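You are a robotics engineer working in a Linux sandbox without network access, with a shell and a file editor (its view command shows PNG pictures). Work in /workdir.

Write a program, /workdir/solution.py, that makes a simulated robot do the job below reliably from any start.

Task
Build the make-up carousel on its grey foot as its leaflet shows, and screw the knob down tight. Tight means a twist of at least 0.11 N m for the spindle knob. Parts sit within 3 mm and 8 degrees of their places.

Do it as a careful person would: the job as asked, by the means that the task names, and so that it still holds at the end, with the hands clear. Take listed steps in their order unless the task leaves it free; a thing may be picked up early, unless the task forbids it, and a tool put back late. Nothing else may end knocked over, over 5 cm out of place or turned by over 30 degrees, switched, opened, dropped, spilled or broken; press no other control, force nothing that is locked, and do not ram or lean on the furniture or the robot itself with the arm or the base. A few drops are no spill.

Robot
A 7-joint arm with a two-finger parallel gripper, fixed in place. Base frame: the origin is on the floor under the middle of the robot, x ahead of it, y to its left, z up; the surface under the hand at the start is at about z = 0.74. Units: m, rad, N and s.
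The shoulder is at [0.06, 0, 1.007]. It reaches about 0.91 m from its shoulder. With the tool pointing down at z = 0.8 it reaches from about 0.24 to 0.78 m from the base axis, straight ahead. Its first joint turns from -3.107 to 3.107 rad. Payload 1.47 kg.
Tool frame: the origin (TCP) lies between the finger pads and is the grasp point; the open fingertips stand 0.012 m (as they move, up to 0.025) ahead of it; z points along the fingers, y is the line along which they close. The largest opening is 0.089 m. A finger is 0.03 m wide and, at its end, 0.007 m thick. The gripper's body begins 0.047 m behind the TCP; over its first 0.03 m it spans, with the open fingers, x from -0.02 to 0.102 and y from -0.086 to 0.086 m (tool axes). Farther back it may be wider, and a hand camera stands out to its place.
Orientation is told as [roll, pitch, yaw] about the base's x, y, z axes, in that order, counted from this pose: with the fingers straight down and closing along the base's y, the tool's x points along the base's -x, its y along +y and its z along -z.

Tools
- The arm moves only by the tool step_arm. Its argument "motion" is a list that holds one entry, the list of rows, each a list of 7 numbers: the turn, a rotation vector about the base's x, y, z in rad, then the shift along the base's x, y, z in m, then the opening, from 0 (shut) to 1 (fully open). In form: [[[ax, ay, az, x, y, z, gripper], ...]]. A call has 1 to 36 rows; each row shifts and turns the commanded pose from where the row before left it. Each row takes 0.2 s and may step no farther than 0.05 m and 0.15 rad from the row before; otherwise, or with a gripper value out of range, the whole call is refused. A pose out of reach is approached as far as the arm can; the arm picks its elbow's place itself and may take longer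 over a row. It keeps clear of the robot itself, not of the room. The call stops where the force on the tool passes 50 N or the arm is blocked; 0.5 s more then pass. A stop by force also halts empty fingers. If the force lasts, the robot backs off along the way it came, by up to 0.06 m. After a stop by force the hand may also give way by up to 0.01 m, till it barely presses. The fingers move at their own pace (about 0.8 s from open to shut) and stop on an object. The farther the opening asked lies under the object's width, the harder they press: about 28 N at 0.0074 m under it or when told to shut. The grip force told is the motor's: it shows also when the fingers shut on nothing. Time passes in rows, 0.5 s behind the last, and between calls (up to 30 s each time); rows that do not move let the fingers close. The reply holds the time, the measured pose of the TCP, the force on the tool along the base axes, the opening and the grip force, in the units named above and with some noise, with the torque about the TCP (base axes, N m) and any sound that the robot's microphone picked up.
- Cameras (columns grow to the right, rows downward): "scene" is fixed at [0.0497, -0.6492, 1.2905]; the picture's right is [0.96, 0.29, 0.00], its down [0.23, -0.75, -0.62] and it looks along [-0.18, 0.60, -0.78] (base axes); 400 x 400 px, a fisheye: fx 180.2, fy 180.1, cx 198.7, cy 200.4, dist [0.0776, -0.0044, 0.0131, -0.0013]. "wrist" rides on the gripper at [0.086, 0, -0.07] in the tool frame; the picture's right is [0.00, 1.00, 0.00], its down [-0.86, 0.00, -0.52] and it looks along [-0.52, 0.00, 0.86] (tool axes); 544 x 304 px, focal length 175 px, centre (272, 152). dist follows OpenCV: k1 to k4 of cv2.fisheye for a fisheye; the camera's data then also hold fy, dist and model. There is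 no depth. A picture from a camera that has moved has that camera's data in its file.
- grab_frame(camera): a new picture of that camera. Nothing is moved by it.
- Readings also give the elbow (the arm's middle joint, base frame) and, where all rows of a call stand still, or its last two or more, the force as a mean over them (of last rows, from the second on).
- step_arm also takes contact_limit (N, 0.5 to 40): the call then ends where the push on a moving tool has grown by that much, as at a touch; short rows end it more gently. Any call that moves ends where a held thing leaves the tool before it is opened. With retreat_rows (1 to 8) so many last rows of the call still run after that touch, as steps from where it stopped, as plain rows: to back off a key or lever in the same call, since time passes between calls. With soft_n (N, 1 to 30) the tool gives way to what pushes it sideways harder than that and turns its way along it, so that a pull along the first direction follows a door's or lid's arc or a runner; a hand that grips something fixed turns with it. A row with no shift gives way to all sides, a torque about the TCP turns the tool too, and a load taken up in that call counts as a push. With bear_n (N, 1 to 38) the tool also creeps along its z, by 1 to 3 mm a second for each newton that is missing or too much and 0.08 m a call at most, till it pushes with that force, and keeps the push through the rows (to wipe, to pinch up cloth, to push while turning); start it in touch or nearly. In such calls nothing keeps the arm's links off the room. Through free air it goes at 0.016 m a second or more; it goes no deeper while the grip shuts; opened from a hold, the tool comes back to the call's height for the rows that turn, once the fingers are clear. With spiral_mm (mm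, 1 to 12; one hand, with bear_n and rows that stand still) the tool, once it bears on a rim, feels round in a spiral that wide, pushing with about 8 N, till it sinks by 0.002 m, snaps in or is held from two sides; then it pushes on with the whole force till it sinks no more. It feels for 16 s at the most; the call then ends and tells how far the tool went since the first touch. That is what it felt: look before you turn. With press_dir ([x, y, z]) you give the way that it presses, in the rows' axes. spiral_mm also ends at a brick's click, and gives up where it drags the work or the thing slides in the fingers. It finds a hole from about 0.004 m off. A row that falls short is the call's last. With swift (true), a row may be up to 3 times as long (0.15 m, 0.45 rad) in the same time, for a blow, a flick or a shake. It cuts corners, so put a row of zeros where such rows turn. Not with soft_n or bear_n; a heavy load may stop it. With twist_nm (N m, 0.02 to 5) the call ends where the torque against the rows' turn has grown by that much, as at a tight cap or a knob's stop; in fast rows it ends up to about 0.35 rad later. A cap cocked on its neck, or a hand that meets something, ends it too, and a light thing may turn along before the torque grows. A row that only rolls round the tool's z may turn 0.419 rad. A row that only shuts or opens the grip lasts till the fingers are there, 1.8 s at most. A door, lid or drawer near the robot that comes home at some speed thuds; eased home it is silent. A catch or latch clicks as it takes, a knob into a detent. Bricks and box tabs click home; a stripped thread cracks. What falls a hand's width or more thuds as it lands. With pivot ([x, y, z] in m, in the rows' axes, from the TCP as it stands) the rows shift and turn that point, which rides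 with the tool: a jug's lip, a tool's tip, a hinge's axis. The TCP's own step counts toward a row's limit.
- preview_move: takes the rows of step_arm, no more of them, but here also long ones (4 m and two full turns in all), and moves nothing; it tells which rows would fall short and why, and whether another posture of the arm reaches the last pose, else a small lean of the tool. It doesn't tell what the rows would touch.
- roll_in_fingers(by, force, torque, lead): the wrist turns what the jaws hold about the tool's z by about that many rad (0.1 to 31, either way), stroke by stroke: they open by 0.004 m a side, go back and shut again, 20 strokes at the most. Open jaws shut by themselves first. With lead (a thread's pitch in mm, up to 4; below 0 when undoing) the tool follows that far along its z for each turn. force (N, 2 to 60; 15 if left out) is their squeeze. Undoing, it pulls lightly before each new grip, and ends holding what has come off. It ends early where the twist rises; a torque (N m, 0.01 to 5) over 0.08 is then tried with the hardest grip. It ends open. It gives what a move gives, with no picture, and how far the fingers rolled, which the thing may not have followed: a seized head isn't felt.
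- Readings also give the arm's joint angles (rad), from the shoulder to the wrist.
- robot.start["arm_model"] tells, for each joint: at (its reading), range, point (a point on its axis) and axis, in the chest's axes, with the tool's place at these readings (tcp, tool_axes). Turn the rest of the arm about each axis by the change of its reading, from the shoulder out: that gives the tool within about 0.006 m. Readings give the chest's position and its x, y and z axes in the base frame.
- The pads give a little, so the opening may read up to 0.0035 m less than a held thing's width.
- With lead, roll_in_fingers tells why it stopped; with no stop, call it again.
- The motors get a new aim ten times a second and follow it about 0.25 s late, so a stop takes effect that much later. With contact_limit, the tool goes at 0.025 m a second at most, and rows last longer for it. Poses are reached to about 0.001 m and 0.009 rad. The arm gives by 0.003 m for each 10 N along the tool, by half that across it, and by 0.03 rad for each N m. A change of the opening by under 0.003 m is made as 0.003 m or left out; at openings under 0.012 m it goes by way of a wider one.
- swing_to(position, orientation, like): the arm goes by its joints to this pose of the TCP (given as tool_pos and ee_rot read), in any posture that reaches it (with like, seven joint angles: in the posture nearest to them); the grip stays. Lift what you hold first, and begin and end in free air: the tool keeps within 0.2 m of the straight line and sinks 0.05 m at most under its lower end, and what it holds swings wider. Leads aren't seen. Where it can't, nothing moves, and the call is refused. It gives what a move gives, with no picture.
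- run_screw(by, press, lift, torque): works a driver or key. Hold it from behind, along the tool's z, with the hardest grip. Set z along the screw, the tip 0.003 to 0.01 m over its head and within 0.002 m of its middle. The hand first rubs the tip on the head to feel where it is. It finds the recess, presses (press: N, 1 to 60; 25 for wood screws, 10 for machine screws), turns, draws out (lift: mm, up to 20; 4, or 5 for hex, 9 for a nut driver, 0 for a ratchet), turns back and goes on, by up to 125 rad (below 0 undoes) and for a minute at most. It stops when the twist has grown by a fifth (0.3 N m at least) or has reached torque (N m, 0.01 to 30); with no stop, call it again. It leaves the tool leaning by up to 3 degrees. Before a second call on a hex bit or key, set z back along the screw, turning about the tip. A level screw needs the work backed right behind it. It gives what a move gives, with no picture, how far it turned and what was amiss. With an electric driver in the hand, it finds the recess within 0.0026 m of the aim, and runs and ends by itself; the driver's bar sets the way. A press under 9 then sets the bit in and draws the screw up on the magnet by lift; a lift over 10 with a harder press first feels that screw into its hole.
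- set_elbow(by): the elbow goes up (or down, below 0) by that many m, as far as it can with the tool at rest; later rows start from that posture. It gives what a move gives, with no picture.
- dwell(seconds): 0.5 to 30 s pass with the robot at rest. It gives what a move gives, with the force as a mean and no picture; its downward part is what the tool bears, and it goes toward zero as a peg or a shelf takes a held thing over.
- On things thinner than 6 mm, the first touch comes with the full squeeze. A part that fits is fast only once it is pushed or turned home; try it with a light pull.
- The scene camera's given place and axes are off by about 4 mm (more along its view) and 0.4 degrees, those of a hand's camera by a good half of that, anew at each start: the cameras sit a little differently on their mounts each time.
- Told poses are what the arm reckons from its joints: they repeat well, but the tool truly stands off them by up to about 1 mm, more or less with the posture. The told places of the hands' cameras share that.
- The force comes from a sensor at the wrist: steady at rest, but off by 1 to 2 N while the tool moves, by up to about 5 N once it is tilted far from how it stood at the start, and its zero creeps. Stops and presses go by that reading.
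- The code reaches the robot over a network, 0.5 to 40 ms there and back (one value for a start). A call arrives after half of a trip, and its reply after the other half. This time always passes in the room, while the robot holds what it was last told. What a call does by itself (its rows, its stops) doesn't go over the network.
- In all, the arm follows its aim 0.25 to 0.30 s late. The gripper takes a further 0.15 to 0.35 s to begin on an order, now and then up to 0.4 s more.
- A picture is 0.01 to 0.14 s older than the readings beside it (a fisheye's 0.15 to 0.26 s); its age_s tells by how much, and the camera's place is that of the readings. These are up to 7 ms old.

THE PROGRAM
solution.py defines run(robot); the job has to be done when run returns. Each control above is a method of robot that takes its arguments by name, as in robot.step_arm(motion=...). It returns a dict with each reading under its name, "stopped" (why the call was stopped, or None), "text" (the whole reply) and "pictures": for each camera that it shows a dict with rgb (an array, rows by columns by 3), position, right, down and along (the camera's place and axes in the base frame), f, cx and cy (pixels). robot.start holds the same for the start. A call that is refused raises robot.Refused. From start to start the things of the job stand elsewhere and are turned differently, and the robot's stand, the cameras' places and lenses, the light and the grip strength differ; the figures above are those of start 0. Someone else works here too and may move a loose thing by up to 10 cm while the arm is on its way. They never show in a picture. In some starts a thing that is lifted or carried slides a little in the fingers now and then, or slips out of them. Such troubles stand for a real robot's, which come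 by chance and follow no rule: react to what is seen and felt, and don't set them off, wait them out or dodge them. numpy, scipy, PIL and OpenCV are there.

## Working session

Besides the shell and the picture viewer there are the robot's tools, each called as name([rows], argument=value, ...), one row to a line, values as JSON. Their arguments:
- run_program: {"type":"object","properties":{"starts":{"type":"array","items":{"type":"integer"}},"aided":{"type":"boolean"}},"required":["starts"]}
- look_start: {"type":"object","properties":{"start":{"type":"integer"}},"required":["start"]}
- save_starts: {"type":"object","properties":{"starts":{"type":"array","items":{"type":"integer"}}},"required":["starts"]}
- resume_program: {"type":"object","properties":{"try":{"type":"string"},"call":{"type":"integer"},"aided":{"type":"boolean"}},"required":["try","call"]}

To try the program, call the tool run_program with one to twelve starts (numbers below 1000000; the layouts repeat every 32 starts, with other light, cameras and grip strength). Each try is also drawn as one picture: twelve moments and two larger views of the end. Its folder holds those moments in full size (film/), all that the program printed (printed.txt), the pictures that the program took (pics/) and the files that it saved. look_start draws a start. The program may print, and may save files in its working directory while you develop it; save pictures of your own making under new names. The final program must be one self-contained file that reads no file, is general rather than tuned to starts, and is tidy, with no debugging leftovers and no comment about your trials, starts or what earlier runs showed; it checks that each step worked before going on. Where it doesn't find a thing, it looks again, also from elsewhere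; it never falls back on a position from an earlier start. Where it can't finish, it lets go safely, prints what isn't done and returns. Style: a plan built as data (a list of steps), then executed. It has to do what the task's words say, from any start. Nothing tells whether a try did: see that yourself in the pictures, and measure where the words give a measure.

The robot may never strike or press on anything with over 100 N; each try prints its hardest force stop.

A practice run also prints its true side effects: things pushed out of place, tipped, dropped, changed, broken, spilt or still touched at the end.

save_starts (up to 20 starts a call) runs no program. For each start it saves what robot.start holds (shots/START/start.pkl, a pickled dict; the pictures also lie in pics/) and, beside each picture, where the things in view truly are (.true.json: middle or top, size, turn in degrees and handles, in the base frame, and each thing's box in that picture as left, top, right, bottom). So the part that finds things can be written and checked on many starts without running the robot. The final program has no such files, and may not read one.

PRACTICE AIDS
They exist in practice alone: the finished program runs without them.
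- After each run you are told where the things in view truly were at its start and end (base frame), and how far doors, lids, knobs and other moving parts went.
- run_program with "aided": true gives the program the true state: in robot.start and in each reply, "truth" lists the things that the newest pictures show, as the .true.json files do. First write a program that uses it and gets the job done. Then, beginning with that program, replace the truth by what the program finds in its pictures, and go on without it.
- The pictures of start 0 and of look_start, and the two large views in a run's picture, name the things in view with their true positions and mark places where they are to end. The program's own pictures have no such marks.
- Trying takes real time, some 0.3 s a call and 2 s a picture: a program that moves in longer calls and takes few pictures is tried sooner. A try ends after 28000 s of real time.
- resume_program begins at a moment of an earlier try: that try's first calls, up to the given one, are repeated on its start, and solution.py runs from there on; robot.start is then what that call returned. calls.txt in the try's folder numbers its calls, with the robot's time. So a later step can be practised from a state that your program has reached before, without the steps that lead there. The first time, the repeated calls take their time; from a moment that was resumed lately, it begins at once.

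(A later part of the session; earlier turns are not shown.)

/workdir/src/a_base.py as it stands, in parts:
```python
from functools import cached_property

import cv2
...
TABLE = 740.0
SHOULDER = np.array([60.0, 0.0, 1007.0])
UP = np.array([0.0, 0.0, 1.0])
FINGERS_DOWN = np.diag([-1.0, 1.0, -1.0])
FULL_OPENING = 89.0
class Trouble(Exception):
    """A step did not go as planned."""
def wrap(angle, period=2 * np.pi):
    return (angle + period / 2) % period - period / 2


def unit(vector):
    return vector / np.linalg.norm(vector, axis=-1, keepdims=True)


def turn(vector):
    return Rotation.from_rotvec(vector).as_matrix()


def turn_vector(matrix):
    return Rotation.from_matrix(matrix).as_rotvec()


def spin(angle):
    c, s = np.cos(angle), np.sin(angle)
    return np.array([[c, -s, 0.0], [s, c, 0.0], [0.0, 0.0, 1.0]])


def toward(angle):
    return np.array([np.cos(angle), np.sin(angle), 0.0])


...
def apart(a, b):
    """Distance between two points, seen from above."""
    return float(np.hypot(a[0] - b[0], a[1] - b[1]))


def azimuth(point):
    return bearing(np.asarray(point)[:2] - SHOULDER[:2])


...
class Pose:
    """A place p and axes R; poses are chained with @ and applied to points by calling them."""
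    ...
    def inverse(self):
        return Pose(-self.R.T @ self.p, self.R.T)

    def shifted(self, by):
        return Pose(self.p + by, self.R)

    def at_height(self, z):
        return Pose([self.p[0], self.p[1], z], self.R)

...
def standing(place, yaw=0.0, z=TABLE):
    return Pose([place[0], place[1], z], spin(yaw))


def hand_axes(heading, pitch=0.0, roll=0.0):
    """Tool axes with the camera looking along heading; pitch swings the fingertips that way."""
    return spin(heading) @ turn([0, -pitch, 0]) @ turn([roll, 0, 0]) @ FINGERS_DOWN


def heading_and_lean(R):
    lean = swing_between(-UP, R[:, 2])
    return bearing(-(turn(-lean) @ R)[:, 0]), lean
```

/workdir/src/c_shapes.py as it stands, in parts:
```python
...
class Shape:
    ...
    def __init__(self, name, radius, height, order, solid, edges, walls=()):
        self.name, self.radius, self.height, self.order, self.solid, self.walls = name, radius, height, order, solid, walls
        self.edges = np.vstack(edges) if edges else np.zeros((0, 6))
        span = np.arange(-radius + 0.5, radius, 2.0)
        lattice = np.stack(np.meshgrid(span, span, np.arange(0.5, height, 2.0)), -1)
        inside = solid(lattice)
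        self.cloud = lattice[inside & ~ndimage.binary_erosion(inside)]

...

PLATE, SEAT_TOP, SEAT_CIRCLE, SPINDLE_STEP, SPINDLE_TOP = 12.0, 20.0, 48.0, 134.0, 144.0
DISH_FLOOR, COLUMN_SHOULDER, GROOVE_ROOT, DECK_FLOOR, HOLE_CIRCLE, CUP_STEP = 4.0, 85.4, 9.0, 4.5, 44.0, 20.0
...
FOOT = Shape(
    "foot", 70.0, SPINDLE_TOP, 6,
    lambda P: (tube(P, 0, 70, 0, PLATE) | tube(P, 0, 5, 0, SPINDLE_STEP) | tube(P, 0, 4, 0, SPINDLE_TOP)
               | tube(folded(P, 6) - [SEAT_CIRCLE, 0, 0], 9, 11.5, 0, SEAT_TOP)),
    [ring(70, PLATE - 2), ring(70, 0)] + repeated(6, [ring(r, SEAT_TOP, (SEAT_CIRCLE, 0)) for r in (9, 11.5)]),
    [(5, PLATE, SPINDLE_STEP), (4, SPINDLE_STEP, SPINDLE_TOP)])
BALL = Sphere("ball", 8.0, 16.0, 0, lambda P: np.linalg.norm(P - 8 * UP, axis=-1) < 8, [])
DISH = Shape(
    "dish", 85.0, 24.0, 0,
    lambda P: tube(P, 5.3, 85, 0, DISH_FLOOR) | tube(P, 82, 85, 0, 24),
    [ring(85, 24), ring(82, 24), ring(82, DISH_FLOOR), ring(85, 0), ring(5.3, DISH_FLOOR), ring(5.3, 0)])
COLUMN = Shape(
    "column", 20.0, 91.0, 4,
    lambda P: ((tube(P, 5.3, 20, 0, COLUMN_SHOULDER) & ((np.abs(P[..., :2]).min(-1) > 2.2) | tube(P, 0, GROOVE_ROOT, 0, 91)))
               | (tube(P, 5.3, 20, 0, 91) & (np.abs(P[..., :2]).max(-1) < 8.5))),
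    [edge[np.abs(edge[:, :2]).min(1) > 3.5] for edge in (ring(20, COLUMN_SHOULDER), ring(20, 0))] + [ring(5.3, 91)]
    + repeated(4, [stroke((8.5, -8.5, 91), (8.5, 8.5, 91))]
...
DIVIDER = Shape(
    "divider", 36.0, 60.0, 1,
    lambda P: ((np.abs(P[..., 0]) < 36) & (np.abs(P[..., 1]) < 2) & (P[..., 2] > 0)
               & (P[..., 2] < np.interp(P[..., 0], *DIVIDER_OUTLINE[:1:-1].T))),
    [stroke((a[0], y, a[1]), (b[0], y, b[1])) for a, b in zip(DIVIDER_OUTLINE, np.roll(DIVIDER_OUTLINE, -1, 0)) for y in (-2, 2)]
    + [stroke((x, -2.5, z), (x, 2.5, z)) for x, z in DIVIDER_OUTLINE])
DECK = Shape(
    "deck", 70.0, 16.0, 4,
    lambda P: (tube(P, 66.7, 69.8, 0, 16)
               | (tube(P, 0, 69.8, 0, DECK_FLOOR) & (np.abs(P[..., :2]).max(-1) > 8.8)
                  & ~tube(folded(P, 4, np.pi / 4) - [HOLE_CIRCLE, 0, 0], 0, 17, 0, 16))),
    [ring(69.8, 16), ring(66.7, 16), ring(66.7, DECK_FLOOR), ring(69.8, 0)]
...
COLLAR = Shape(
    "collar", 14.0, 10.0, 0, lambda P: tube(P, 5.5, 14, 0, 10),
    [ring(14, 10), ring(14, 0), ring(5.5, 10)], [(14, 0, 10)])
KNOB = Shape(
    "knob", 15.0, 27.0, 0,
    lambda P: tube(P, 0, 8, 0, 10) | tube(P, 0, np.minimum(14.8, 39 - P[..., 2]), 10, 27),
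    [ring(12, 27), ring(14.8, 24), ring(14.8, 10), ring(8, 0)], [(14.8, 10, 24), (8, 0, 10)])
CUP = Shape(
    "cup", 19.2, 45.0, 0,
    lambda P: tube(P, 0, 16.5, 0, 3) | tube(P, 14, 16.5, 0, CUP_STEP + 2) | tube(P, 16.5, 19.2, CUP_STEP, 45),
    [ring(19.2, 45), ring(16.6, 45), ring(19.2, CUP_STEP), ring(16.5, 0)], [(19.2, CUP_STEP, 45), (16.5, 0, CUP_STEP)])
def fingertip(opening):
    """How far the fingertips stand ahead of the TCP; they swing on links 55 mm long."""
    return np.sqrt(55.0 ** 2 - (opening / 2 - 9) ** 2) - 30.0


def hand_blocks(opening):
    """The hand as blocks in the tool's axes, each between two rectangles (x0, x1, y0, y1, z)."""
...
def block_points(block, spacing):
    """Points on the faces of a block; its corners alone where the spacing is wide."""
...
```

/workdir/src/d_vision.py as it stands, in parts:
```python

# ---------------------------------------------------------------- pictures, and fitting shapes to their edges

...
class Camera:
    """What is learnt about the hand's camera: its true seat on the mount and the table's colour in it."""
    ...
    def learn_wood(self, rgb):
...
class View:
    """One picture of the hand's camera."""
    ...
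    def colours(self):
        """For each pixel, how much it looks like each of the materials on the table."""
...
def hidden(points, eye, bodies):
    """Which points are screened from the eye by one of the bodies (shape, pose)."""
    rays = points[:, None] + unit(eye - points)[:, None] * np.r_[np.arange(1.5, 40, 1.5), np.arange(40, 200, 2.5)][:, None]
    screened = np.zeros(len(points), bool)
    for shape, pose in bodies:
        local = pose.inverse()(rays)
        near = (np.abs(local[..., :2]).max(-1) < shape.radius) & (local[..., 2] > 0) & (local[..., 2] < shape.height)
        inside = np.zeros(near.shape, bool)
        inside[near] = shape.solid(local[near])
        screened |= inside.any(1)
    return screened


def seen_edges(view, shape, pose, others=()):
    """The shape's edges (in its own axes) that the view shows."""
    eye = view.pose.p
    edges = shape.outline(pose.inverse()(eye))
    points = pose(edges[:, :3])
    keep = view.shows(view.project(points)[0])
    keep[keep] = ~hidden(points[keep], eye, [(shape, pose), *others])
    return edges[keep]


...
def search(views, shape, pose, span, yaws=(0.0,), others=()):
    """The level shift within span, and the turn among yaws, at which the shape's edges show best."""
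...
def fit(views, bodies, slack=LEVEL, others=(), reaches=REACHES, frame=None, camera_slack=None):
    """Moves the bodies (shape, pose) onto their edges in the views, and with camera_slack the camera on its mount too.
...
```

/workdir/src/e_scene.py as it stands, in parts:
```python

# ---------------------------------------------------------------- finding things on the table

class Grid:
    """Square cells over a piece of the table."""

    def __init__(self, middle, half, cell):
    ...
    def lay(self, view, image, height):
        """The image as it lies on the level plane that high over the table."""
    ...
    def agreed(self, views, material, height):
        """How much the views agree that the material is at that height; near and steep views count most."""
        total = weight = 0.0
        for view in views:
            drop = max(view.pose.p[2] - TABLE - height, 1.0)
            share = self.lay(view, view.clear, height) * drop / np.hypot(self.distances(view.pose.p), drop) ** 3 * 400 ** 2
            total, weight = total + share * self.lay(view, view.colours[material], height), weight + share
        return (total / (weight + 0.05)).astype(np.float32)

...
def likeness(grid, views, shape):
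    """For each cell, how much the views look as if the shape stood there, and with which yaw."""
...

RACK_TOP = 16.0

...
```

View /workdir/v/b.png

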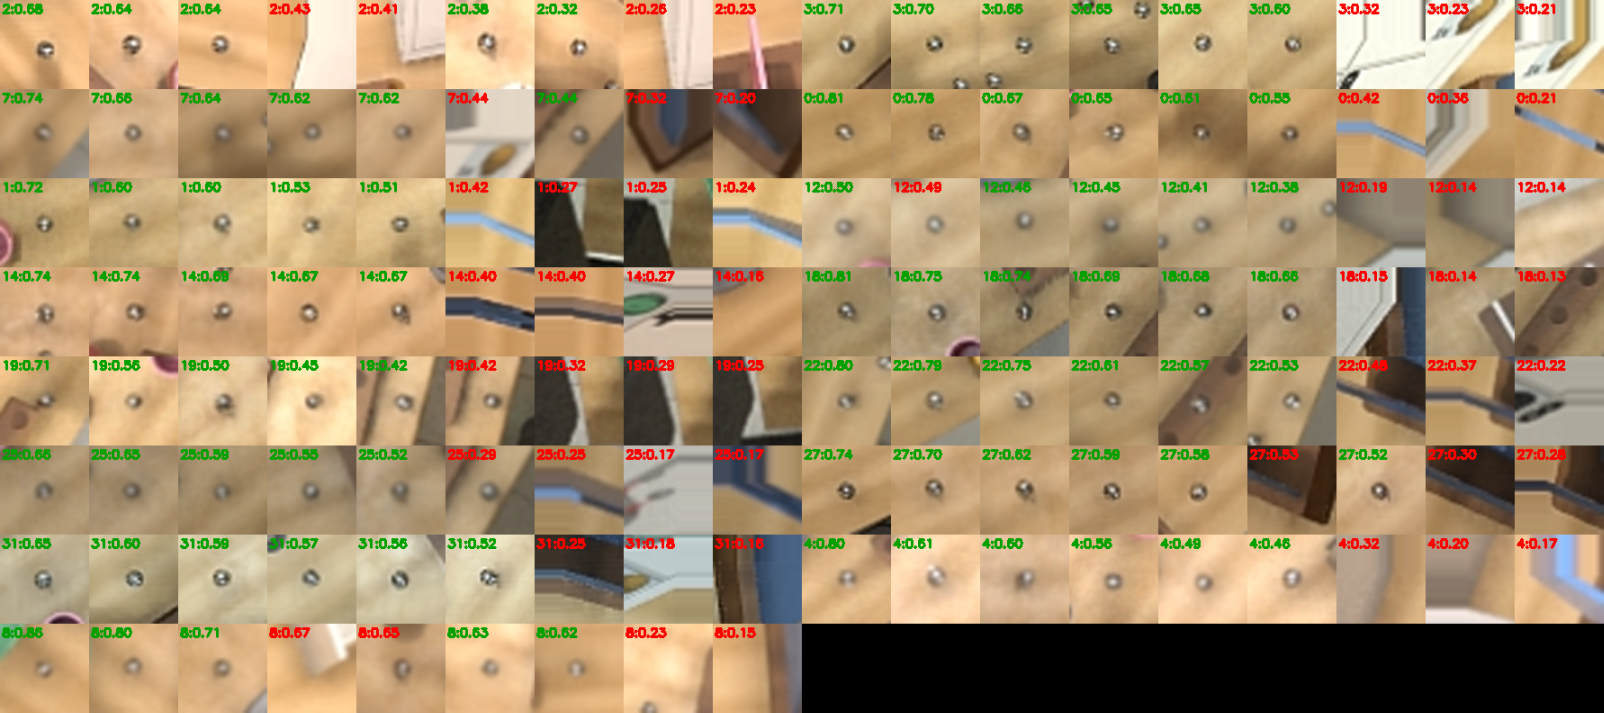

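```bash
cd /workdir
python - <<'E'
s=open('src/a_base.py').read()
s=s.replace("from functools import cached_property\n","from dataclasses import dataclass\nfrom functools import cached_property, lru_cache\nfrom typing import Callable, NamedTuple\n")
s=s.replace('''    def at_height(self, z):''','''    def raised(self, by):
        return self.shifted(by * UP)

    def between(self, other, share):
        return Pose(self.p + share * (other.p - self.p), turn(share * turn_vector(other.R @ self.R.T)) @ self.R)

    def at_height(self, z):''')
open('src/a_base.py','w').write(s)
E
cat > src/b_arm.py <<'E'


# ---------------------------------------------------------------- the arm

ROW_SHIFT, ROW_TURN, MOST_ROWS = 45.0, 0.14, 36
HAND_LENGTH, WRIST_OFFSET, ARM_REACH, ARM_FOLDED = 247.0, 76.0, 640.0, 100.0


def line(start, goal, stride=ROW_SHIFT):
    """Poses on the straight way from start to goal, one for each row."""
    angle = np.linalg.norm(turn_vector(goal.R @ start.R.T))
    count = int(max(1, np.ceil(np.linalg.norm(goal.p - start.p) / stride), np.ceil(angle / ROW_TURN)))
    return [start.between(goal, (k + 1) / count) for k in range(count)]


def twist(pose):
    """The camera's heading against the arm's, from 0 to 2 pi; the last joint's range ends at both."""
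    return (heading_and_lean(pose.R)[0] - azimuth(pose.p)) % (2 * np.pi)


def polar(radius, side, z, R):
    return Pose(SHOULDER * [1, 1, 0] + radius * toward(side) + z * UP, R)


def arc(start, goal, first_twist):
    """Poses on a way round the shoulder on which the last joint stays within its range."""
    first, last = [np.r_[apart(pose.p, SHOULDER), azimuth(pose.p), pose.p[2], angle, spin(-azimuth(pose.p)) @ heading_and_lean(pose.R)[1]]
                   for pose, angle in ((start, first_twist), (goal, twist(goal)))]
    poses = [start]
    count = int(1 + max(abs(last - first) / [40, 40 / max(first[0], last[0]), 40, 0.12, 0.12, 0.12, 0.12]))
    for k in range(count):
        radius, side, z, angle, *lean = first + (k + 1) / count * (last - first)
        poses += line(poses[-1], polar(radius, side, z, turn(spin(side) @ lean) @ hand_axes(side + angle)))
    return poses[1:]


def wrist_place(pose):
    along = pose.R[:, 2]
    back = pose.p - HAND_LENGTH * along
    outward = toward(azimuth(back))
    return back - WRIST_OFFSET * unit(outward - (outward @ along) * along)


def spare_reach(pose):
    wrist = wrist_place(pose)
    outward = (wrist - SHOULDER) @ toward(azimuth(pose.p))
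    return min(ARM_REACH - np.linalg.norm(wrist - SHOULDER), outward - ARM_FOLDED)


class Arm:
    """Moves the tool and keeps track of its commanded pose (aim) and its measured pose."""

    def __init__(self, robot):
        self.robot = robot
        self.note(robot.start)
        self.aim, self.jaws = self.pose, FULL_OPENING

    def note(self, reply):
        self.reply = reply
        R = Rotation.from_euler("xyz", reply["ee_rot"]).as_matrix() @ FINGERS_DOWN
        self.pose = Pose(1000 * np.array(reply["tool_pos"]), R)
        self.force = np.array(reply.get("mean force", reply["wrist_force"]))
        self.opening = 1000 * reply["opening"]

    @property
    def twist(self):
        by_joint = np.pi - self.reply["joint angles"][6]
        return by_joint + wrap(twist(self.aim) - by_joint)

    def rows(self, poses):
        return [[[*map(float, turn_vector(b.R @ a.R.T)), *map(float, (b.p - a.p) / 1000), self.jaws / FULL_OPENING]
                 for a, b in zip([self.aim, *poses], poses)]]

    def follow(self, poses, **options):
        """Goes through the poses, one a row; tells whether the last one was reached."""
        for first in range(0, len(poses), MOST_ROWS):
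            part = poses[first:first + MOST_ROWS]
            self.note(self.robot.step_arm(motion=self.rows(part), **options))
            if "on the row's line" in self.reply["text"]:
                way = part[-1].p - self.aim.p
                self.aim = self.aim.between(part[-1], np.clip((self.pose.p - self.aim.p) @ way / max(way @ way, 1e-9), 0, 1))
                return False
            if self.reply["stopped"] or "out of reach" in self.reply["text"]:
                self.aim = self.pose
                return False
            self.aim = part[-1]
        return True

    def go(self, poses):
        """A move through free air; what the arm then reads corrects the aim a little."""
        if not self.follow(poses + poses[-1:] * 2):
            raise Trouble(self.reply["stopped"] or "a pose was out of reach")
        self.aim = self.aim.between(self.pose, 0.4)

    def go_straight(self, goal, stride=ROW_SHIFT):
        self.go(line(self.aim, goal, stride))

    def feel(self, goal, limit, stride=2.0):
        """A slow, straight move that ends at a touch; tells whether the goal was reached."""
        return self.follow(line(self.aim, goal, stride), contact_limit=limit)

    def rest(self):
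        self.follow([self.aim] * 3)

    def set_jaws(self, opening):
        self.jaws = float(opening)
        self.rest()
E
python - <<'E'
s=open('/workdir/src/c_shapes.py').read()
s=s.replace('''PLATE, SEAT_TOP,''','''class Group(Shape):
    """Things that are taken as one shape."""

    def __init__(self, things):
        self.name, self.things = "carousel", things
        self.radius = max(thing.shape.radius for thing in things)
        self.height = max(thing.pose.p[2] + thing.shape.height for thing in things)

    def solid(self, points):
        return np.any([inside(thing.shape, thing.pose.inverse()(points)) for thing in self.things], 0)

    def outline(self, eye):
        outlines = [(thing.pose, thing.shape.outline(thing.pose.inverse()(eye))) for thing in self.things if thing.shape is not BALL]
        return np.vstack([np.c_[pose(edges[:, :3]), edges[:, 3:] @ pose.R.T] for pose, edges in outlines])


@dataclass(eq=False)
class Thing:
    shape: Shape
    pose: Pose


def inside(shape, points):
    near = (np.abs(points[..., :2]).max(-1) < shape.radius) & (points[..., 2] > 0) & (points[..., 2] < shape.height)
    near[near] = shape.solid(points[near])
    return near


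PLATE, SEAT_TOP,''',1)
s=s.replace("        inside = solid(lattice)\n        self.cloud = lattice[inside & ~ndimage.binary_erosion(inside)]","        filled = solid(lattice)\n        self.cloud = lattice[filled & ~ndimage.binary_erosion(filled)]")
open('/workdir/src/c_shapes.py','w').write(s)
s=open('/workdir/src/d_vision.py').read()
a=s.index("    screened = np.zeros(len(points), bool)"); b=s.index("def seen_edges")
s=s[:a]+"    return np.any([inside(shape, pose.inverse()(rays)).any(1) for shape, pose in bodies], 0)\n\n\n"+s[b:]
open('/workdir/src/d_vision.py','w').write(s)
s=open('/workdir/src/e_scene.py').read()
s=s.replace("(weight + 0.05)","(weight + 0.15)")
a=s.index("RACK_TOP = 16.0")
s=s[:a]+'''def disc(radius):
    return cv2.getStructuringElement(cv2.MORPH_ELLIPSE, (2 * radius + 1,) * 2)


def table_top(grid, views):
    """The cells of the table: the rectangle about the largest stretch of wood."""
    patches, count = ndimage.label(ndimage.binary_opening(grid.agreed(views, "wood", 0) > 0.5, np.ones((3, 3))))
    table = np.zeros(patches.shape, np.uint8)
    if count:
        largest = patches == 1 + np.bincount(patches.ravel())[1:].argmax()
        outline = cv2.boxPoints(cv2.minAreaRect(np.argwhere(largest)[:, ::-1].astype(np.float32)))
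        cv2.fillConvexPoly(table, np.round(outline).astype(np.int32), 1)
    return table


def obstacle_heights(grid, views):
    """For each cell, the lowest height at which the views see past it, to the table or to a low wooden block."""
    heights = np.full((grid.count,) * 2, 300.0, np.float32)
    for level in (280, 250, 220, 200, 180, 160, 140, 120, 100, 85, 70, 55, 45, 35, 25, RACK_TOP):
        past = [(np.maximum(view.colours["wood"], view.colours["brown"]) > 0.5) * view.clear for view in views]
        heights[sum(grid.lay(view, image, level) for view, image in zip(views, past)) > 1.5] = level
    heights[(grid.agreed(views, "wood", 0) > 0.5) & (grid.agreed(views, "brown", RACK_TOP) < 0.3)] = 0
    return heights
'''
s=s.replace("# ---------------------------------------------------------------- finding things on the table\n","# ---------------------------------------------------------------- finding things on the table\n\nRACK_FLOOR, RACK_TOP = 5.0, 16.0\n\n")
open('/workdir/src/e_scene.py','w').write(s)
E
cat > src/f_grasp.py <<'E'


# ---------------------------------------------------------------- choosing poses for the hand

class Grip(NamedTuple):
    width: float  # of what lies between the pads
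    play: float  # how much wider the jaws stand on the way in
    squeeze: float  # how much narrower they are told to shut
    level: float  # the height of the gripped spot on the part
    depth: float  # how far the fingertips reach below that spot
    rim: float = 0.0  # the radius of the wall, for parts that are taken by their wall


GRIPS = {
    BALL: Grip(16, 14, 9, 8, 6), DISH: Grip(3, 15, 3, 16, 9, 83.5), COLUMN: Grip(39, 18, 9, 73, 15),
    DIVIDER: Grip(4, 14, 4, 48, 12), DECK: Grip(3, 14, 3, 12, 5, 68.2), COLLAR: Grip(28, 16, 9, 6, 4.2),
    KNOB: Grip(29.6, 16, 9, 18, 8), CUP: Grip(38.4, 16, 5.5, 37, 9)}
HEADINGS = np.arange(24) * np.pi / 12
PITCHES = np.radians([0, -12, 12, -24, 24, -36, 36, -46, 46, -56])
MARGINS, CRAMPED = (2, 4, 8, 12, 18), (np.inf, 8.0, 3.0, 1.0, 0.3, 0.0)
CARRY_HEIGHT = 175.0


def grasps(thing, pitch):
    """The tool poses that take the thing with the fingers swung by pitch."""
    grip, sine = GRIPS[thing.shape], abs(np.sin(pitch))
    inset = min(15.0, grip.depth / max(2 * sine, 1e-6))
    pad = [np.sign(pitch) * (15 - inset), 0, fingertip(grip.width) - (grip.depth - inset * sine) / np.cos(pitch)]
    for heading in thing.pose.yaw + (HEADINGS[::12] if thing.shape is DIVIDER else HEADINGS):
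        R = hand_axes(heading, pitch)
        for side in (-1, 1) if grip.rim else (0,):
            yield Pose(thing.pose(grip.level * UP) + side * grip.rim * R[:, 1] - R @ pad, R)


@lru_cache
def hand_points(*openings):
    blocks = {block for opening in openings for block in hand_blocks(opening)}
    return np.vstack([block_points(block, 5.0 if block[1][4] > -150 else 10.0) for block in blocks])


def forearm_points(pose):
    wrist = wrist_place(pose)
    along = unit(SHOULDER - wrist)
    across = unit(np.cross(along, UP))
    distance, angle = [values.reshape(-1, 1) for values in np.meshgrid(np.arange(-50, 250, 10.0), np.linspace(-1.5, 1.5, 17))]
    return wrist + distance * along + 62 * (np.sin(angle) * across - np.cos(angle) * UP)


class Room:
    """How high all that stands on the table is, as it is and widened by each of the margins."""

    def __init__(self, grid, ground, things):
        self.grid, heights = grid, ground.copy()
        for thing in things:
            points = thing.pose(thing.shape.cloud)
            np.maximum.at(heights, grid.cells(points), points[:, 2] + 1 - TABLE)
        self.widened = [cv2.dilate(heights, disc(round(margin / grid.cell))) for margin in MARGINS]

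    def gap(self, points):
        """By how many of the margins the points stay clear."""
        cells, above = self.grid.cells(points), points[:, 2] - TABLE
        return sum(bool((heights[cells] < above).all()) for heights in self.widened)

    def cost(self, pose, hand, top):
        """How awkward it is for the hand to come straight down to the pose from the height top."""
        spare, angle = min(spare_reach(pose), spare_reach(pose.at_height(top))), abs(twist(pose) - np.pi)
        if spare < 0 or angle > 2.95:
            return np.inf
        cramped = CRAMPED[self.gap(np.vstack([pose(hand), forearm_points(pose)]))]
        return cramped + 0.15 * angle + 3 * max(0.0, angle - 2.6) + 0.1 * max(0.0, 15 - spare)
E
cat > src/g_build.py <<'E'


# ---------------------------------------------------------------- the builder

KIT = {DISH: 1, DECK: 1, CUP: 4, COLUMN: 1, DIVIDER: 4, COLLAR: 1, KNOB: 1, BALL: 6}
LIKELY = {FOOT: 0.6, DISH: 0.62, DECK: 0.35, CUP: 0.45, COLUMN: 0.42, DIVIDER: 0.3, COLLAR: 0.3, KNOB: 0.3, BALL: 0.2}
SURVEY_HEIGHT, SURVEY_LEAN = 1070.0, 0.4


def same_shape_turns(shape):
    return HEADINGS[::24 // shape.order] if shape.order else HEADINGS


class Builder:
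    def __init__(self, robot):
        self.robot, self.arm = robot, Arm(robot)
        self.camera = Camera(self.picture(), self.arm.pose)
        self.carousel = None  # the pose of the foot; once the column is on, it turns with the column
        self.built = [Thing(FOOT, Pose())]  # in the carousel's axes
        self.loose = []
        self.held = None  # in the tool's axes
        self.mistakes = []
        self.grid = self.ground = self.table = None
        self.surveys = 0

    # -------- looking

    def picture(self):
        return self.robot.grab_frame(camera="wrist")["pictures"]["wrist"]

    def look(self):
        return View(self.picture(), self.camera, self.arm.opening)

    def standing_things(self):
        return self.loose + [Thing(thing.shape, self.carousel @ thing.pose) for thing in self.built]

    def screens(self, but=None):
        """What may hide edges of a thing."""
        near = [] if but is None else [t for t in self.standing_things() if t is not but and apart(t.pose.p, but.pose.p) < 110]
        held = [Thing(self.held.shape, self.arm.pose @ self.held.pose)] if self.held else []
        return [(thing.shape, thing.pose) for thing in near + held]

    def overview(self, radius, side):
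        goal = polar(radius, side, SURVEY_HEIGHT, hand_axes(side + np.pi, -SURVEY_LEAN))
        up = self.arm.aim.at_height(max(self.arm.aim.p[2], SURVEY_HEIGHT - 100))
        self.arm.go(line(self.arm.aim, up) + arc(up, goal, self.arm.twist))
        picture = self.picture()
        self.camera.learn_wood(picture["rgb"])
        return picture

    def find_foot(self, step):
        """Looks about for the foot, then surveys the table and learns how the camera sits."""
        first, pictures, grid = azimuth(self.arm.pose.p), [], Grid(SHOULDER, 900, 4.0)
        for side in first + np.radians([0, 30, 60, -30, -60, 90, 120, -90]):
            pictures.append(self.overview(330 + 60 * self.surveys, np.clip(side, -2.6, 2.6)))
            score, _ = likeness(grid, [View(picture, self.camera, self.arm.opening) for picture in pictures], FOOT)
            if score.max() > LIKELY[FOOT]:
                break
        else:
            self.surveys += 1
            raise Trouble("the foot is not to be seen")
        self.carousel = standing(grid.places[np.unravel_index(score.argmax(), score.shape)])
        views = self.survey()
        for angle in (np.pi, np.pi / 3, 5 * np.pi / 3):
            self.travel(Pose(self.carousel.p + 190 * UP, hand_axes(azimuth(self.carousel.p) + angle)))
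            views.append(self.look())
        self.carousel = search(views[-3:], FOOT, self.carousel, 8, np.arange(12) * np.pi / 36)
        slack = (2.5, 2.5, 2.5, 0.005, 0.005, 0.005)
        (self.carousel,), _ = fit(views[-3:], [(FOOT, self.carousel)], reaches=(5, 4, 3, 3, 2, 2, 1.5, 1.5), camera_slack=slack)
        large = [(t.shape, self.fitted(t, views[:-3], 6)[0]) for t in self.loose if t.shape in (DISH, DECK)]
        (self.carousel, *_), support = fit(views, [(FOOT, self.carousel)] + large, camera_slack=slack)
        if support[0] < 0.25:
            self.camera.seat = Pose()
            raise Trouble("the foot does not show clearly")

    def survey(self):
        """Looks over the table, each time from other places, for the loose parts and for what is in the way."""
        self.arm.jaws = FULL_OPENING
        middle, wider = azimuth(self.carousel.p) + np.radians((0, 11, -11)[self.surveys % 3]), 1 + 0.15 * min(self.surveys, 2)
        self.surveys += 1
        places = [(330, side) for side in (50, 20, -10, -40, -70)] + [(580, side) for side in (-60, -42, -24, -6, 12, 30)]
        pictures = [self.overview(radius, middle + wider * np.radians(side)) for radius, side in places]
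        views = [View(picture, self.camera, self.arm.opening) for picture in pictures]
        coarse, self.grid = Grid(self.carousel.p, 720, 4.0), Grid(self.carousel.p, 720, 2.0)
        cells = coarse.cells(self.grid.places)
        self.table = table_top(coarse, views)[cells]
        heights = obstacle_heights(coarse, views)[cells] * cv2.erode(self.table, disc(4))
        self.loose = []
        self.find_parts(views, self.table * (cv2.erode(heights, disc(6)) < 200))
        for thing in self.standing_things():
            spread = self.grid.distances(thing.pose.p) < thing.shape.radius + 10
            heights[spread] = np.minimum(heights[spread], RACK_TOP if thing.shape is DIVIDER else 0)
        self.ground = cv2.morphologyEx(cv2.morphologyEx(heights, cv2.MORPH_CLOSE, disc(4)), cv2.MORPH_OPEN, disc(2))
        return views

    def find_parts(self, views, allowed):
        grid = Grid(self.carousel.p, 720, 2.5)
        allowed = allowed[self.grid.cells(grid.places)] * (grid.distances(SHOULDER) < 930)
        for shape, count in KIT.items():
            missing = count - sum(thing.shape is shape for thing in self.built)
            if missing:
                score, yaws = likeness(grid, views, shape)
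                for _ in range(missing):
                    pose = self.best_place(grid, score * allowed, yaws, shape)
                    if pose is None:
                        break
                    self.loose.append(Thing(shape, pose))
                    if shape is not BALL:
                        self.loose[-1].pose = self.fitted(self.loose[-1], sorted(views, key=lambda view: apart(view.pose.p, pose.p))[:4], 9)[0]

    def best_place(self, grid, score, yaws, shape, but=None):
        """The likeliest pose for the shape that no other thing takes up, or None."""
        score = score.copy()
        for thing in self.standing_things() + [thing for thing in self.mistakes if thing.shape is shape]:
            if thing is not but:
                sizes = [14 if kind is DIVIDER else kind.radius - 2 for kind in (shape, thing.shape)]
                score[grid.distances(thing.pose.p) < sum(sizes)] = 0
        best = np.unravel_index(score.argmax(), score.shape)
        if score[best] > LIKELY[shape]:
            return standing(grid.places[best], yaws[best], TABLE + (RACK_FLOOR if shape is DIVIDER else 0))

    def fitted(self, thing, views, span):
        """The thing's pose by its edges, and the share of them that the views confirm."""
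        shape, others = thing.shape, self.screens(thing)
        yaws = {DIVIDER: (0, -0.1, 0.1, np.pi, np.pi - 0.1, np.pi + 0.1), DECK: np.arange(15) * np.pi / 30, COLUMN: np.arange(15) * np.pi / 30}
        pose = search(views, shape, thing.pose, span, yaws.get(shape, (0,)) if span > 4 else (0,), others)
        (pose,), (support,) = fit(views, [(shape, pose)], others=others)
        return pose, support

    def sight(self, thing, views, span):
        """Finds a loose thing anew within span of where it was; tells how far it has moved."""
        grid = Grid(thing.pose.p, span + thing.shape.radius + 40, 1.0 if thing.shape is BALL else 2.0)
        score, yaws = likeness(grid, views, thing.shape)
        distances = grid.distances(thing.pose.p)
        pose = self.best_place(grid, score * (distances < span) * (1 + 0.5 * (distances < 12)), yaws, thing.shape, thing)
        if pose is None:
            self.loose.remove(thing)
            raise Trouble(f"the {thing.shape.name} is not where it was")
        before = thing.pose
        if thing.shape is BALL:
            thing.pose = pose
        else:
            moved = apart(pose.p, before.p) > 12
            thing.pose = pose if moved else before
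            thing.pose, support = self.fitted(thing, views, 12 if moved else 4)
            self.note("sight", thing, support)
        return apart(thing.pose.p, before.p)

    def measure_carousel(self, views):
        """Brings the carousel's pose up to date, also where it has been moved or turned."""
        whole, others = Group(self.built), self.screens()
        (pose,), (support,) = fit(views, [(whole, self.carousel)], (2, 2, 1e-3, 1e-5, 1e-5, 0.05), others)
        self.note("carousel", pose, support)
        self.carousel = pose

    def note(self, *what):
        pass

    # -------- moving

    def room(self, but=None, more=()):
        return Room(self.grid, self.ground, [thing for thing in self.standing_things() if thing is not but] + list(more))

    def carried_points(self):
        hand = hand_points(self.arm.jaws)
        return np.vstack([hand, self.held.pose(self.held.shape.cloud[::3])]) if self.held else hand

    def travel(self, goal):
        """Up, over and down to the goal, on the lowest way that is clear."""
        room, points, start = self.room(), self.carried_points(), self.arm.aim
        for height in TABLE + CARRY_HEIGHT + np.array([0, 40, 90, 140]):
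            up, over = [pose.raised(max(0.0, height - pose(points)[:, 2].min())) for pose in (start, goal)]
            for pull in (None, 0, 100):
                corners = [up, over]
                if pull is not None:
                    radius = max(260.0, min(apart(pose.p, SHOULDER) for pose in corners) - pull)
                    corners[1:1] = [polar(radius, azimuth(pose.p), pose.p[2], pose.R) for pose in corners]
                way = arc(up, corners[1], self.arm.twist)
                for here, there in zip(corners[1:], corners[2:]):
                    way += arc(here, there, twist(here))
                if all(spare_reach(pose) > -6 and room.gap(pose.raised(-12)(points)) >= 3 for pose in way[1:-1]):
                    return self.arm.go(line(start, up) + [up] + way + [over] + line(over, goal))
        raise Trouble("there is no clear way")

    # -------- taking a part

    def seat_cost(self, room, held, seats):
        """The cheapest of the seats (poses of the part) for this hold, and its cost."""
        grip = GRIPS[held.shape]
        hand, back = hand_points(grip.width, grip.width + 8), held.pose.inverse()
        costs = [room.cost(seat @ back, hand, TABLE + CARRY_HEIGHT + (seat @ back).p[2] - seat.p[2]) for seat in seats]
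        return min(zip(costs, range(len(seats))))

    def best_grasp(self, things, seats=None, pitches=PITCHES, more=()):
        """The cheapest (cost, thing, tool pose) that takes one of the things and, with seats, also puts it there."""
        best, whole_room = (np.inf, None, None), self.room()
        for thing in things:
            grip, room = GRIPS[thing.shape], self.room(thing, more)
            hand = hand_points(grip.width, grip.width + grip.play)
            for pitch in pitches:
                tilted, known = 4 * abs(pitch) + 0.5 * (pitch != 0), {}
                if tilted >= best[0]:
                    break
                options = [(tilted + room.cost(tool, hand, tool.p[2] + CARRY_HEIGHT), tool) for tool in grasps(thing, pitch)]
                for cost, tool in sorted(options, key=lambda option: option[0]):
                    if cost >= best[0]:
                        break
                    if seats:
                        held = Thing(thing.shape, tool.inverse() @ thing.pose)
                        key = tuple(np.round(np.r_[held.pose.p, held.pose.R[0] * thing.shape.order], 1))
                        if key not in known:
                            known[key] = self.seat_cost(whole_room, held, seats)[0]
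                        cost += known[key]
                    if cost < best[0]:
                        best = (cost, thing, tool)
        return best

    def take(self, thing, choose):
        """Looks at the thing from high and from low, then grips and lifts it; choose gives the tool pose for that."""
        arm, grip = self.arm, GRIPS[thing.shape]
        arm.jaws = grip.width + grip.play
        for _ in range(4):
            tool = choose()
            if tool is None:
                raise Trouble(f"the hand cannot get at the {thing.shape.name}")
            hold = thing.pose.inverse() @ tool
            aside = 60 * tool.R[:, 1] * np.sign(tool.R[:, 1] @ (self.carousel.p - tool.p)) if thing.shape is DIVIDER else np.zeros(3)
            self.travel(tool.raised(130).shifted(aside))
            views, yaw = [self.look()], thing.pose.yaw
            if self.sight(thing, views, 130) > 8:
                continue
            if thing.shape is not DIVIDER:
                hold = Pose(R=spin(yaw - thing.pose.yaw)) @ hold
            above = (thing.pose @ hold).raised(thing.shape.height - grip.level + grip.depth + 14)
            arm.go(line(arm.aim, above.at_height(arm.aim.p[2])) + line(above.at_height(arm.aim.p[2]), above))
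            views.append(self.look())
            if self.sight(thing, views[-1:] if thing.shape is not DIVIDER else views, 130) < 6:
                break
        else:
            raise Trouble(f"the {thing.shape.name} does not stay put")
        tool = thing.pose @ hold
        arm.go_straight(tool.at_height(arm.aim.p[2]))
        if not arm.feel(tool, 5.0, 3.0) and arm.pose.p[2] > tool.p[2] + 2.5:
            raise Trouble(f"something is in the way of the fingers at the {thing.shape.name}")
        arm.set_jaws(grip.width - grip.squeeze)
        self.loose.remove(thing)
        self.held = Thing(thing.shape, arm.pose.inverse() @ thing.pose)
        self.held.pose.p[1] *= bool(grip.rim)
        self.check_opening()
        if thing.shape is not BALL:
            view = self.look()
            slack = (0.3, 0.5, 1e-3, 1e-5, 1e-5, 0.01) if thing.shape is DIVIDER else (2, 2, 1e-3, 1e-5, 1e-5, 0.05)
            frame = Pose(thing.pose.p, spin(heading_and_lean(tool.R)[0]))
            (pose,), (support,) = fit([view], [(thing.shape, arm.pose @ self.held.pose)], slack, frame=frame)
            self.held.pose = view.tool.inverse() @ pose
            self.note("gripped", self.held, support)
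        arm.go_straight(arm.aim.raised(20), 7.0)
        self.check_opening()

    def check_opening(self):
        shape = self.held.shape
        if not -3.0 < self.arm.opening - GRIPS[shape].width < 3.5 or self.arm.opening < 1.2:
            raise Trouble(f"the {shape.name} is not in the fingers")

    def check_hold(self, view):
        self.check_opening()
        if self.held.shape is not BALL:
            (pose,), (support,) = fit([view], [(self.held.shape, view.tool @ self.held.pose)], (2, 0.5, 2, 0.02, 0.05, 0.02), frame=view.tool)
            self.note("hold", Thing(self.held.shape, view.tool.inverse() @ pose), support)

    def let_go(self):
        self.arm.set_jaws(GRIPS[self.held.shape].width + 9)
        self.held = None
        self.arm.go_straight(self.arm.aim.raised(30), 10.0)

    # -------- making room

    def free_seats(self, shape):
        """Poses on the open table, well within reach and away from the carousel, the roomiest first."""
        room, grid = self.room(), self.grid
        space = cv2.distanceTransform(np.uint8((room.widened[0] < 5) * self.table), cv2.DIST_L2, 3) * grid.cell - shape.radius
        radius = grid.distances(SHOULDER)
        merit = (np.minimum(space, 70) - 0.03 * grid.distances(self.arm.pose.p) - 0.5 * np.maximum(0, np.abs(radius - 470) - 150)
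                 - np.maximum(0, 190 + shape.radius - grid.distances(self.carousel.p)) - 1e3 * (space < 10))
        for _ in range(8):
            place = grid.places[np.unravel_index(merit.argmax(), merit.shape)]
            merit[grid.distances(place) < 40] = -np.inf
            yield [standing(place, yaw) for yaw in HEADINGS]

    def set_down(self):
        """Stands the held part on a free spot of the table."""
        room, shape = self.room(), self.held.shape
        options = [(self.seat_cost(room, self.held, seats), rank, seats) for rank, seats in enumerate(self.free_seats(shape))]
        (cost, index), _, seats = min(options, key=lambda option: option[0][0] + 0.2 * option[1])
        if cost == np.inf:
            raise Trouble(f"there is no room to set the {shape.name} down")
        tool = seats[index] @ self.held.pose.inverse()
        self.travel(tool.raised(25))
        self.check_opening()
        self.arm.feel(tool.raised(-3), 4.0)
        self.let_go()
        self.loose.append(Thing(shape, seats[index]))

    def set_aside(self, thing):
        self.take(thing, lambda: self.best_grasp([thing])[2])
        self.set_down()

    def make_room(self, step):
        """Moves the parts away that the finished carousel would hem in."""
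        finished = [Thing(later.shape, self.carousel @ later.seat) for later in PLAN if later.shape in (DISH, DECK)]
        for thing in list(self.loose):
            if thing.shape in (COLUMN, COLLAR, KNOB, CUP) and apart(thing.pose.p, self.carousel.p) < 190:
                if self.best_grasp([thing], more=finished)[0] > 3.4:
                    self.set_aside(thing)

    # -------- putting a part in

    def seats(self, step):
        return [self.carousel @ step.seat @ Pose(R=spin(yaw)) for yaw in same_shape_turns(step.shape)]

    def fetch(self, step):
        things = [thing for thing in self.loose if thing.shape is step.shape]
        if not things:
            raise Trouble(f"no {step.shape.name} is to be seen")
        pitches = PITCHES[:1] if step.shape is KNOB else PITCHES
        cost, thing, _ = self.best_grasp(things, self.seats(step), pitches)
        if cost == np.inf:
            self.set_aside(self.best_grasp(things)[1] or things[0])
            thing = self.loose[-1]
        self.take(thing, lambda: self.best_grasp([thing], self.seats(step), pitches)[2])

    def insert(self, step):
        """Carries the held part over its seat and lowers it in; gives the seat in the carousel's axes."""
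        arm, shape = self.arm, step.shape
        cost, index = self.seat_cost(self.room(), self.held, self.seats(step))
        seat = step.seat @ Pose(R=spin(same_shape_turns(shape)[index]))

        def tool(height, out=0.0, across=0.0, yaw=0.0):
            return self.carousel @ seat @ Pose([out, across, height], spin(yaw)) @ self.held.pose.inverse()

        high = tool(CARRY_HEIGHT + 15 - seat.p[2])
        self.travel(high.shifted(high.R[:, 1] * np.sign(self.held.pose.p[1]) * 1.3 * GRIPS[shape].rim))
        view = self.look()
        self.check_hold(view)
        self.measure_carousel([view])
        arm.go_straight(tool(CARRY_HEIGHT + 15 - seat.p[2]))
        for out, across, yaw in step.tries:
            hover = tool(step.entry + 6, out + step.out, across, yaw)
            arm.go_straight(hover, 30.0)
            arm.go_straight(hover)
            self.check_hold(self.look())
            left = self.lower(lambda height: tool(height, out + step.out * (height > 25), across, yaw), step)
            self.note("lowered", left)
            if left < step.drop + 2.0:
                return seat
            arm.follow(line(arm.aim, arm.aim.at_height(hover.p[2]), 8.0))
            self.check_opening()
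        raise Trouble(f"the {shape.name} does not go in")

    def lower(self, tool, step):
        """Lowers the part, giving way sideways where it rubs; tells how far it then is above its seat."""
        arm, rested, given = self.arm, self.arm.force, np.zeros(3)
        levels = [level for level in (step.entry - 7, step.entry - 22, 26, 24) if step.drop + 10 < level < step.entry]
        for level in sorted(levels, reverse=True) + [step.drop - 1.0 * (step.drop == 0)]:
            for catch in range(5):
                reached = arm.feel(tool(level).shifted(given), step.push * (1 + 0.3 * catch), 2.0 if level < 12 or level > step.entry - 23 else 4.0)
                arm.rest()
                left, push = arm.pose.p[2] - tool(0).p[2], arm.force - rested
                self.note("  level", level, reached, left, push)
                if np.hypot(*push[:2]) > 1.0:
                    given += np.clip(0.18 * push, -1, 1) * [1, 1, 0]
                if reached or left < step.drop + 0.8:
                    break
                if left > step.entry - 2.5 or catch == 4:
                    return left
        return left

    def put_in(self, step):
        self.fetch(step)
        seat = self.insert(step)
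        if step.shape is KNOB:
            self.screw_down()
        else:
            self.let_go()
        self.built.append(Thing(step.shape, seat))
        self.inspect(step)

    def inspect(self, step):
        self.arm.jaws = 70.0
        part = self.built[-1]
        if step.shape is BALL:
            self.note("seated", self.look())
            return
        heading = heading_and_lean(self.arm.aim.R)[0]
        self.travel(Pose(self.carousel.p + 200 * UP, hand_axes(heading)))
        view = self.look()
        self.measure_carousel([view])
        rest = [(Group(self.built[:-1]), self.carousel)]
        (pose,), (support,) = fit([view], [(part.shape, self.carousel @ part.pose)], (2, 2, 3, 0.05, 0.05, 0.1), rest)
        self.note("seated", Thing(part.shape, (self.carousel @ part.pose).inverse() @ pose), support)

    def screw_down(self):
        arm = self.arm
        axis = Pose(self.carousel.p)
        arm.follow([(axis @ Pose(R=spin(-0.1 * k)) @ axis.inverse() @ arm.aim).raised(-0.02 * k) for k in range(1, 9)])
        arm.set_jaws(40)
        self.held = None
        arm.go_straight(Pose([*self.carousel.p[:2], arm.aim.p[2]], arm.aim.R))
        for _ in range(6):
            arm.note(self.robot.roll_in_fingers(by=14.0, force=15.0, torque=0.06, lead=1.25))
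            arm.aim, arm.jaws = arm.pose, arm.opening
            self.note("rolled", arm.reply["stopped"], arm.reply["fingers rolled"], arm.pose.p)
            if arm.reply["stopped"]:
                break

    def recover(self):
        raise SystemExit


class Step(NamedTuple):
    title: str
    action: Callable
    shape: Shape = None
    seat: Pose = None  # the part's place in the carousel's axes
    entry: float = 0.0  # how far above its seat the part first meets something
    push: float = 6.0  # the force at which lowering stops, N
    drop: float = 0.0  # how far above its seat it is let go
    out: float = 0.0  # how far outward it is held while it enters
    tries: tuple = ((0, 0, 0), (0, 0, 0), (1.6, 0, 0), (-1.6, 0, 0), (0, 1.6, 0), (0, -1.6, 0))  # shifts and turns to try, in this order


def round_the_axis(count, radius, z, first=0.0):
    return [Pose(R=spin(first + k * 2 * np.pi / count)) @ Pose([radius, 0, z]) for k in range(count)]


SIDEWAYS = tuple((0, across, 0) for across in (0, 0.8, -0.8, 0, 1.6, -1.6, 2.4, -2.4))
PLAN = [
    Step("find the foot and the parts", Builder.find_foot),
    Step("make room round the foot", Builder.make_room),
    *[Step(f"ball {k + 1} into its seat", Builder.put_in, BALL, seat.raised(11.5), 0, 4) for k, seat in enumerate(round_the_axis(6, SEAT_CIRCLE, PLATE))],
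    Step("dish over the spindle", Builder.put_in, DISH, Pose(28 * UP), 116, 8),
    Step("column over the spindle", Builder.put_in, COLUMN, Pose(32 * UP), 112, 7),
    *[Step(f"divider {k + 1} into its groove", Builder.put_in, DIVIDER, seat, 85.4, 5, out=1.3, tries=SIDEWAYS) for k, seat in enumerate(round_the_axis(4, 45.7, 32))],
    Step("deck onto the column", Builder.put_in, DECK, Pose(117 * UP), 27, 5),
    Step("collar over the spindle", Builder.put_in, COLLAR, Pose(123 * UP), 21, 6),
    Step("knob onto the spindle", Builder.put_in, KNOB, Pose(141.3 * UP), 3, 5),
    *[Step(f"cup {k + 1} into its hole", Builder.put_in, CUP, seat, 20, 5) for k, seat in enumerate(round_the_axis(4, HOLE_CIRCLE, 101.5, np.pi / 4))],
]


def run(robot):
    builder = Builder(robot)
    for step in PLAN:
        builder.note("STEP", step.title)
        step.action(builder, step)
E
cat > src/z_debug.py <<'E'


# ---- development only
import pickle, time, traceback
np.set_printoptions(suppress=True, precision=2, linewidth=200)
SHOTS = []
def _fmt(x):
    if isinstance(x, Thing): return f"{x.shape.name} {_fmt(x.pose)}"
    if isinstance(x, Pose): return f"{x.p.round(2)} r{turn_vector(x.R).round(3).tolist()}"
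    if isinstance(x, View): return "view"
    if isinstance(x, (float, np.floating)): return f"{x:.2f}"
    return str(x)
def _truth(b, shape, near):
    T = [t for t in (getattr(b, 'truth', None) or []) if t['name'].split()[-1] == shape.name]
    if not T: return ""
    c = near(shape.height / 2 * UP)
    t = min(T, key=lambda t: np.linalg.norm(1000 * np.array(t['centre']) - c))
    return f" | err {(c - 1000 * np.array(t['centre'])).round(1)} yaw {np.degrees(wrap(near.yaw - np.radians(t['yaw']), 2 * np.pi / shape.order)) if shape.order else 0:.0f} tilt {t['tilt']}"
def _note(b, *what):
    extra = ""
    if what[0] == "sight": extra = _truth(b, what[1].shape, what[1].pose)
    if what[0] in ("gripped", "hold"): extra = _truth(b, what[1].shape, b.arm.pose @ what[1].pose)
    if what[0] == "carousel": extra = _truth(b, FOOT, what[1])
    if what[0] == "seated": extra = _truth(b, b.built[-1].shape, b.carousel @ b.built[-1].pose)
    LOG.write(f"[{b.arm.reply['clock']:.0f} #{len(SHOTS) - 1}] " + " ".join(map(_fmt, what)) + extra + "\n"); LOG.flush()
Builder.note = _note
def _picture(b):
    r = b.robot.grab_frame(camera="wrist"); b.truth = r.get("truth")
    SHOTS.append(dict(pic=r["pictures"]["wrist"], truth=b.truth, reply={k: v for k, v in b.arm.reply.items() if k not in ("truth", "pictures", "text")}, state=_state(b)))
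    return r["pictures"]["wrist"]
def _state(b):
    P = lambda p: (p.p.copy(), p.R.copy())
    if not hasattr(b, "surveys"): return None
    return dict(carousel=b.carousel and P(b.carousel), built=[(t.shape.name, P(t.pose)) for t in b.built], loose=[(t.shape.name, P(t.pose)) for t in b.loose],
                held=b.held and (b.held.shape.name, P(b.held.pose)), seat=P(b.camera.seat), wood=b.camera.wood)
Builder.picture = _picture
_init = Builder.__init__
def _new(b, robot):
    global B
    B = b; _init(b, robot)
Builder.__init__ = _new
_run = run
def run(robot):
    global LOG
    LOG = open("log.txt", "w"); t0 = time.process_time()
    try: _run(robot)
    except BaseException: print(traceback.format_exc()[-700:]); LOG.write(traceback.format_exc())
    pickle.dump(dict(shots=SHOTS, ground=B.ground, table=B.table, corner=B.grid and B.grid.corner), open("shots.pkl", "wb"))
    print("cpu", round(time.process_time() - t0), "pictures", len(SHOTS))
E
cat > build.sh <<'E'
#!/bin/bash
cd /workdir
cat src/[a-y]_*.py > solution.py
[ "$1" = final ] || cat src/z_debug.py >> solution.py
python -c "import solution"
E
chmod +x build.sh; ./build.sh
```

```text
(no output)
```

run_program(starts=[0], aided=true)

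```text
start 0: the program ran to its end; ended at 396 s after 230 calls; force stops 0; side effects: none; picture: runs/019_start0/film.png
truly, at the start (base frame, m): carousel foot middle [0.451, -0.114, 0.812], turned -179.0 degrees; turntable dish middle [0.329, 0.072, 0.752], turned -173.0 degrees; grooved column middle [0.469, -0.54, 0.785], turned 91.0 degrees; dish divider middle [0.515, -0.335, 0.775], turned -180.0 degrees; dish divider middle [0.515, -0.375, 0.775], turned -180.0 degrees; dish divider middle [0.515, -0.415, 0.775], turned -180.0 degrees; dish divider middle [0.515, -0.455, 0.775], turned -180.0 degrees; cup deck middle [0.519, 0.053, 0.748], turned -92.0 degrees; brush cup middle [0.445, -0.262, 0.762], turned -164.0 degrees; brush cup middle [0.286, -0.587, 0.762], turned 48.0 degrees; brush cup middle [0.554, -0.221, 0.762], turned 180.0 degrees; brush cup middle [0.421, -0.358, 0.762], turned -134.0 degrees; bearing ball middle [0.294, -0.1, 0.748], turned -92.0 degrees; bearing ball middle [0.389, -0.462, 0.748], turned -108.0 degrees; bearing ball middle [0.29, -0.155, 0.748], turned -34.0 degrees; bearing ball middle [0.368, -0.405, 0.748], turned 172.0 degrees
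truly, at the end (base frame, m): carousel foot middle [0.451, -0.114, 0.812], turned -179.0 degrees; turntable dish middle [0.451, -0.114, 0.78], turned 67.0 degrees; grooved column middle [0.451, -0.114, 0.817], turned 91.0 degrees; dish divider middle [0.515, -0.335, 0.775], turned -180.0 degrees; dish divider middle [0.515, -0.375, 0.775], turned -180.0 degrees; dish divider middle [0.515, -0.415, 0.775], turned -180.0 degrees; dish divider middle [0.512, -0.493, 0.752], turned -177.0 degrees; cup deck middle [0.519, 0.053, 0.748], turned -92.0 degrees; brush cup middle [0.445, -0.262, 0.762], turned -164.0 degrees; brush cup middle [0.286, -0.587, 0.762], turned 48.0 degrees; brush cup middle [0.554, -0.221, 0.762], turned 180.0 degrees; brush cup middle [0.421, -0.358, 0.762], turned -134.0 degrees; spindle collar middle [0.382, -0.579, 0.745], turned -127.0 degrees; spindle knob middle [0.335, -0.499, 0.753], turned -25.0 degrees; divider block middle [0.515, -0.395, 0.748], turned -90.0 degrees; back panel middle [0.715, -0.577, 0.819], turned 0.0 degrees
t_in
    seat = self.insert(step)
  File "solution.py", line 1112, in insert
    self.travel(high.shifted(high.R[:, 1] * np.sign(self.held.pose.p[1]) * 1.3 * GRIPS[shape].rim))
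    ~~~~~~~~~~~^^^^^^^^^^^^^^^^^^^^^^^^^^^^^^^^^^^^^^^^^^^^^^^^^^^^^^^^^^^^^^^^^^^^^^^^^^^^^^^^^^^^
  File "solution.py", line 952, in travel
    return self.arm.go(line(start, up) + [up] + way + [over] + line(over, goal))
           ~~~~~~~~~~~^^^^^^^^^^^^^^^^^^^^^^^^^^^^^^^^^^^^^^^^^^^^^^^^^^^^^^^^^^
  File "solution.py", line 207, in go
    raise Trouble(self.reply["stopped"] or "a pose was out of reach")
<run_path>.Trouble: stopped in row 8: the held thing left the tool; the commanded pose is now the measured one

cpu 18 pictures 64
```

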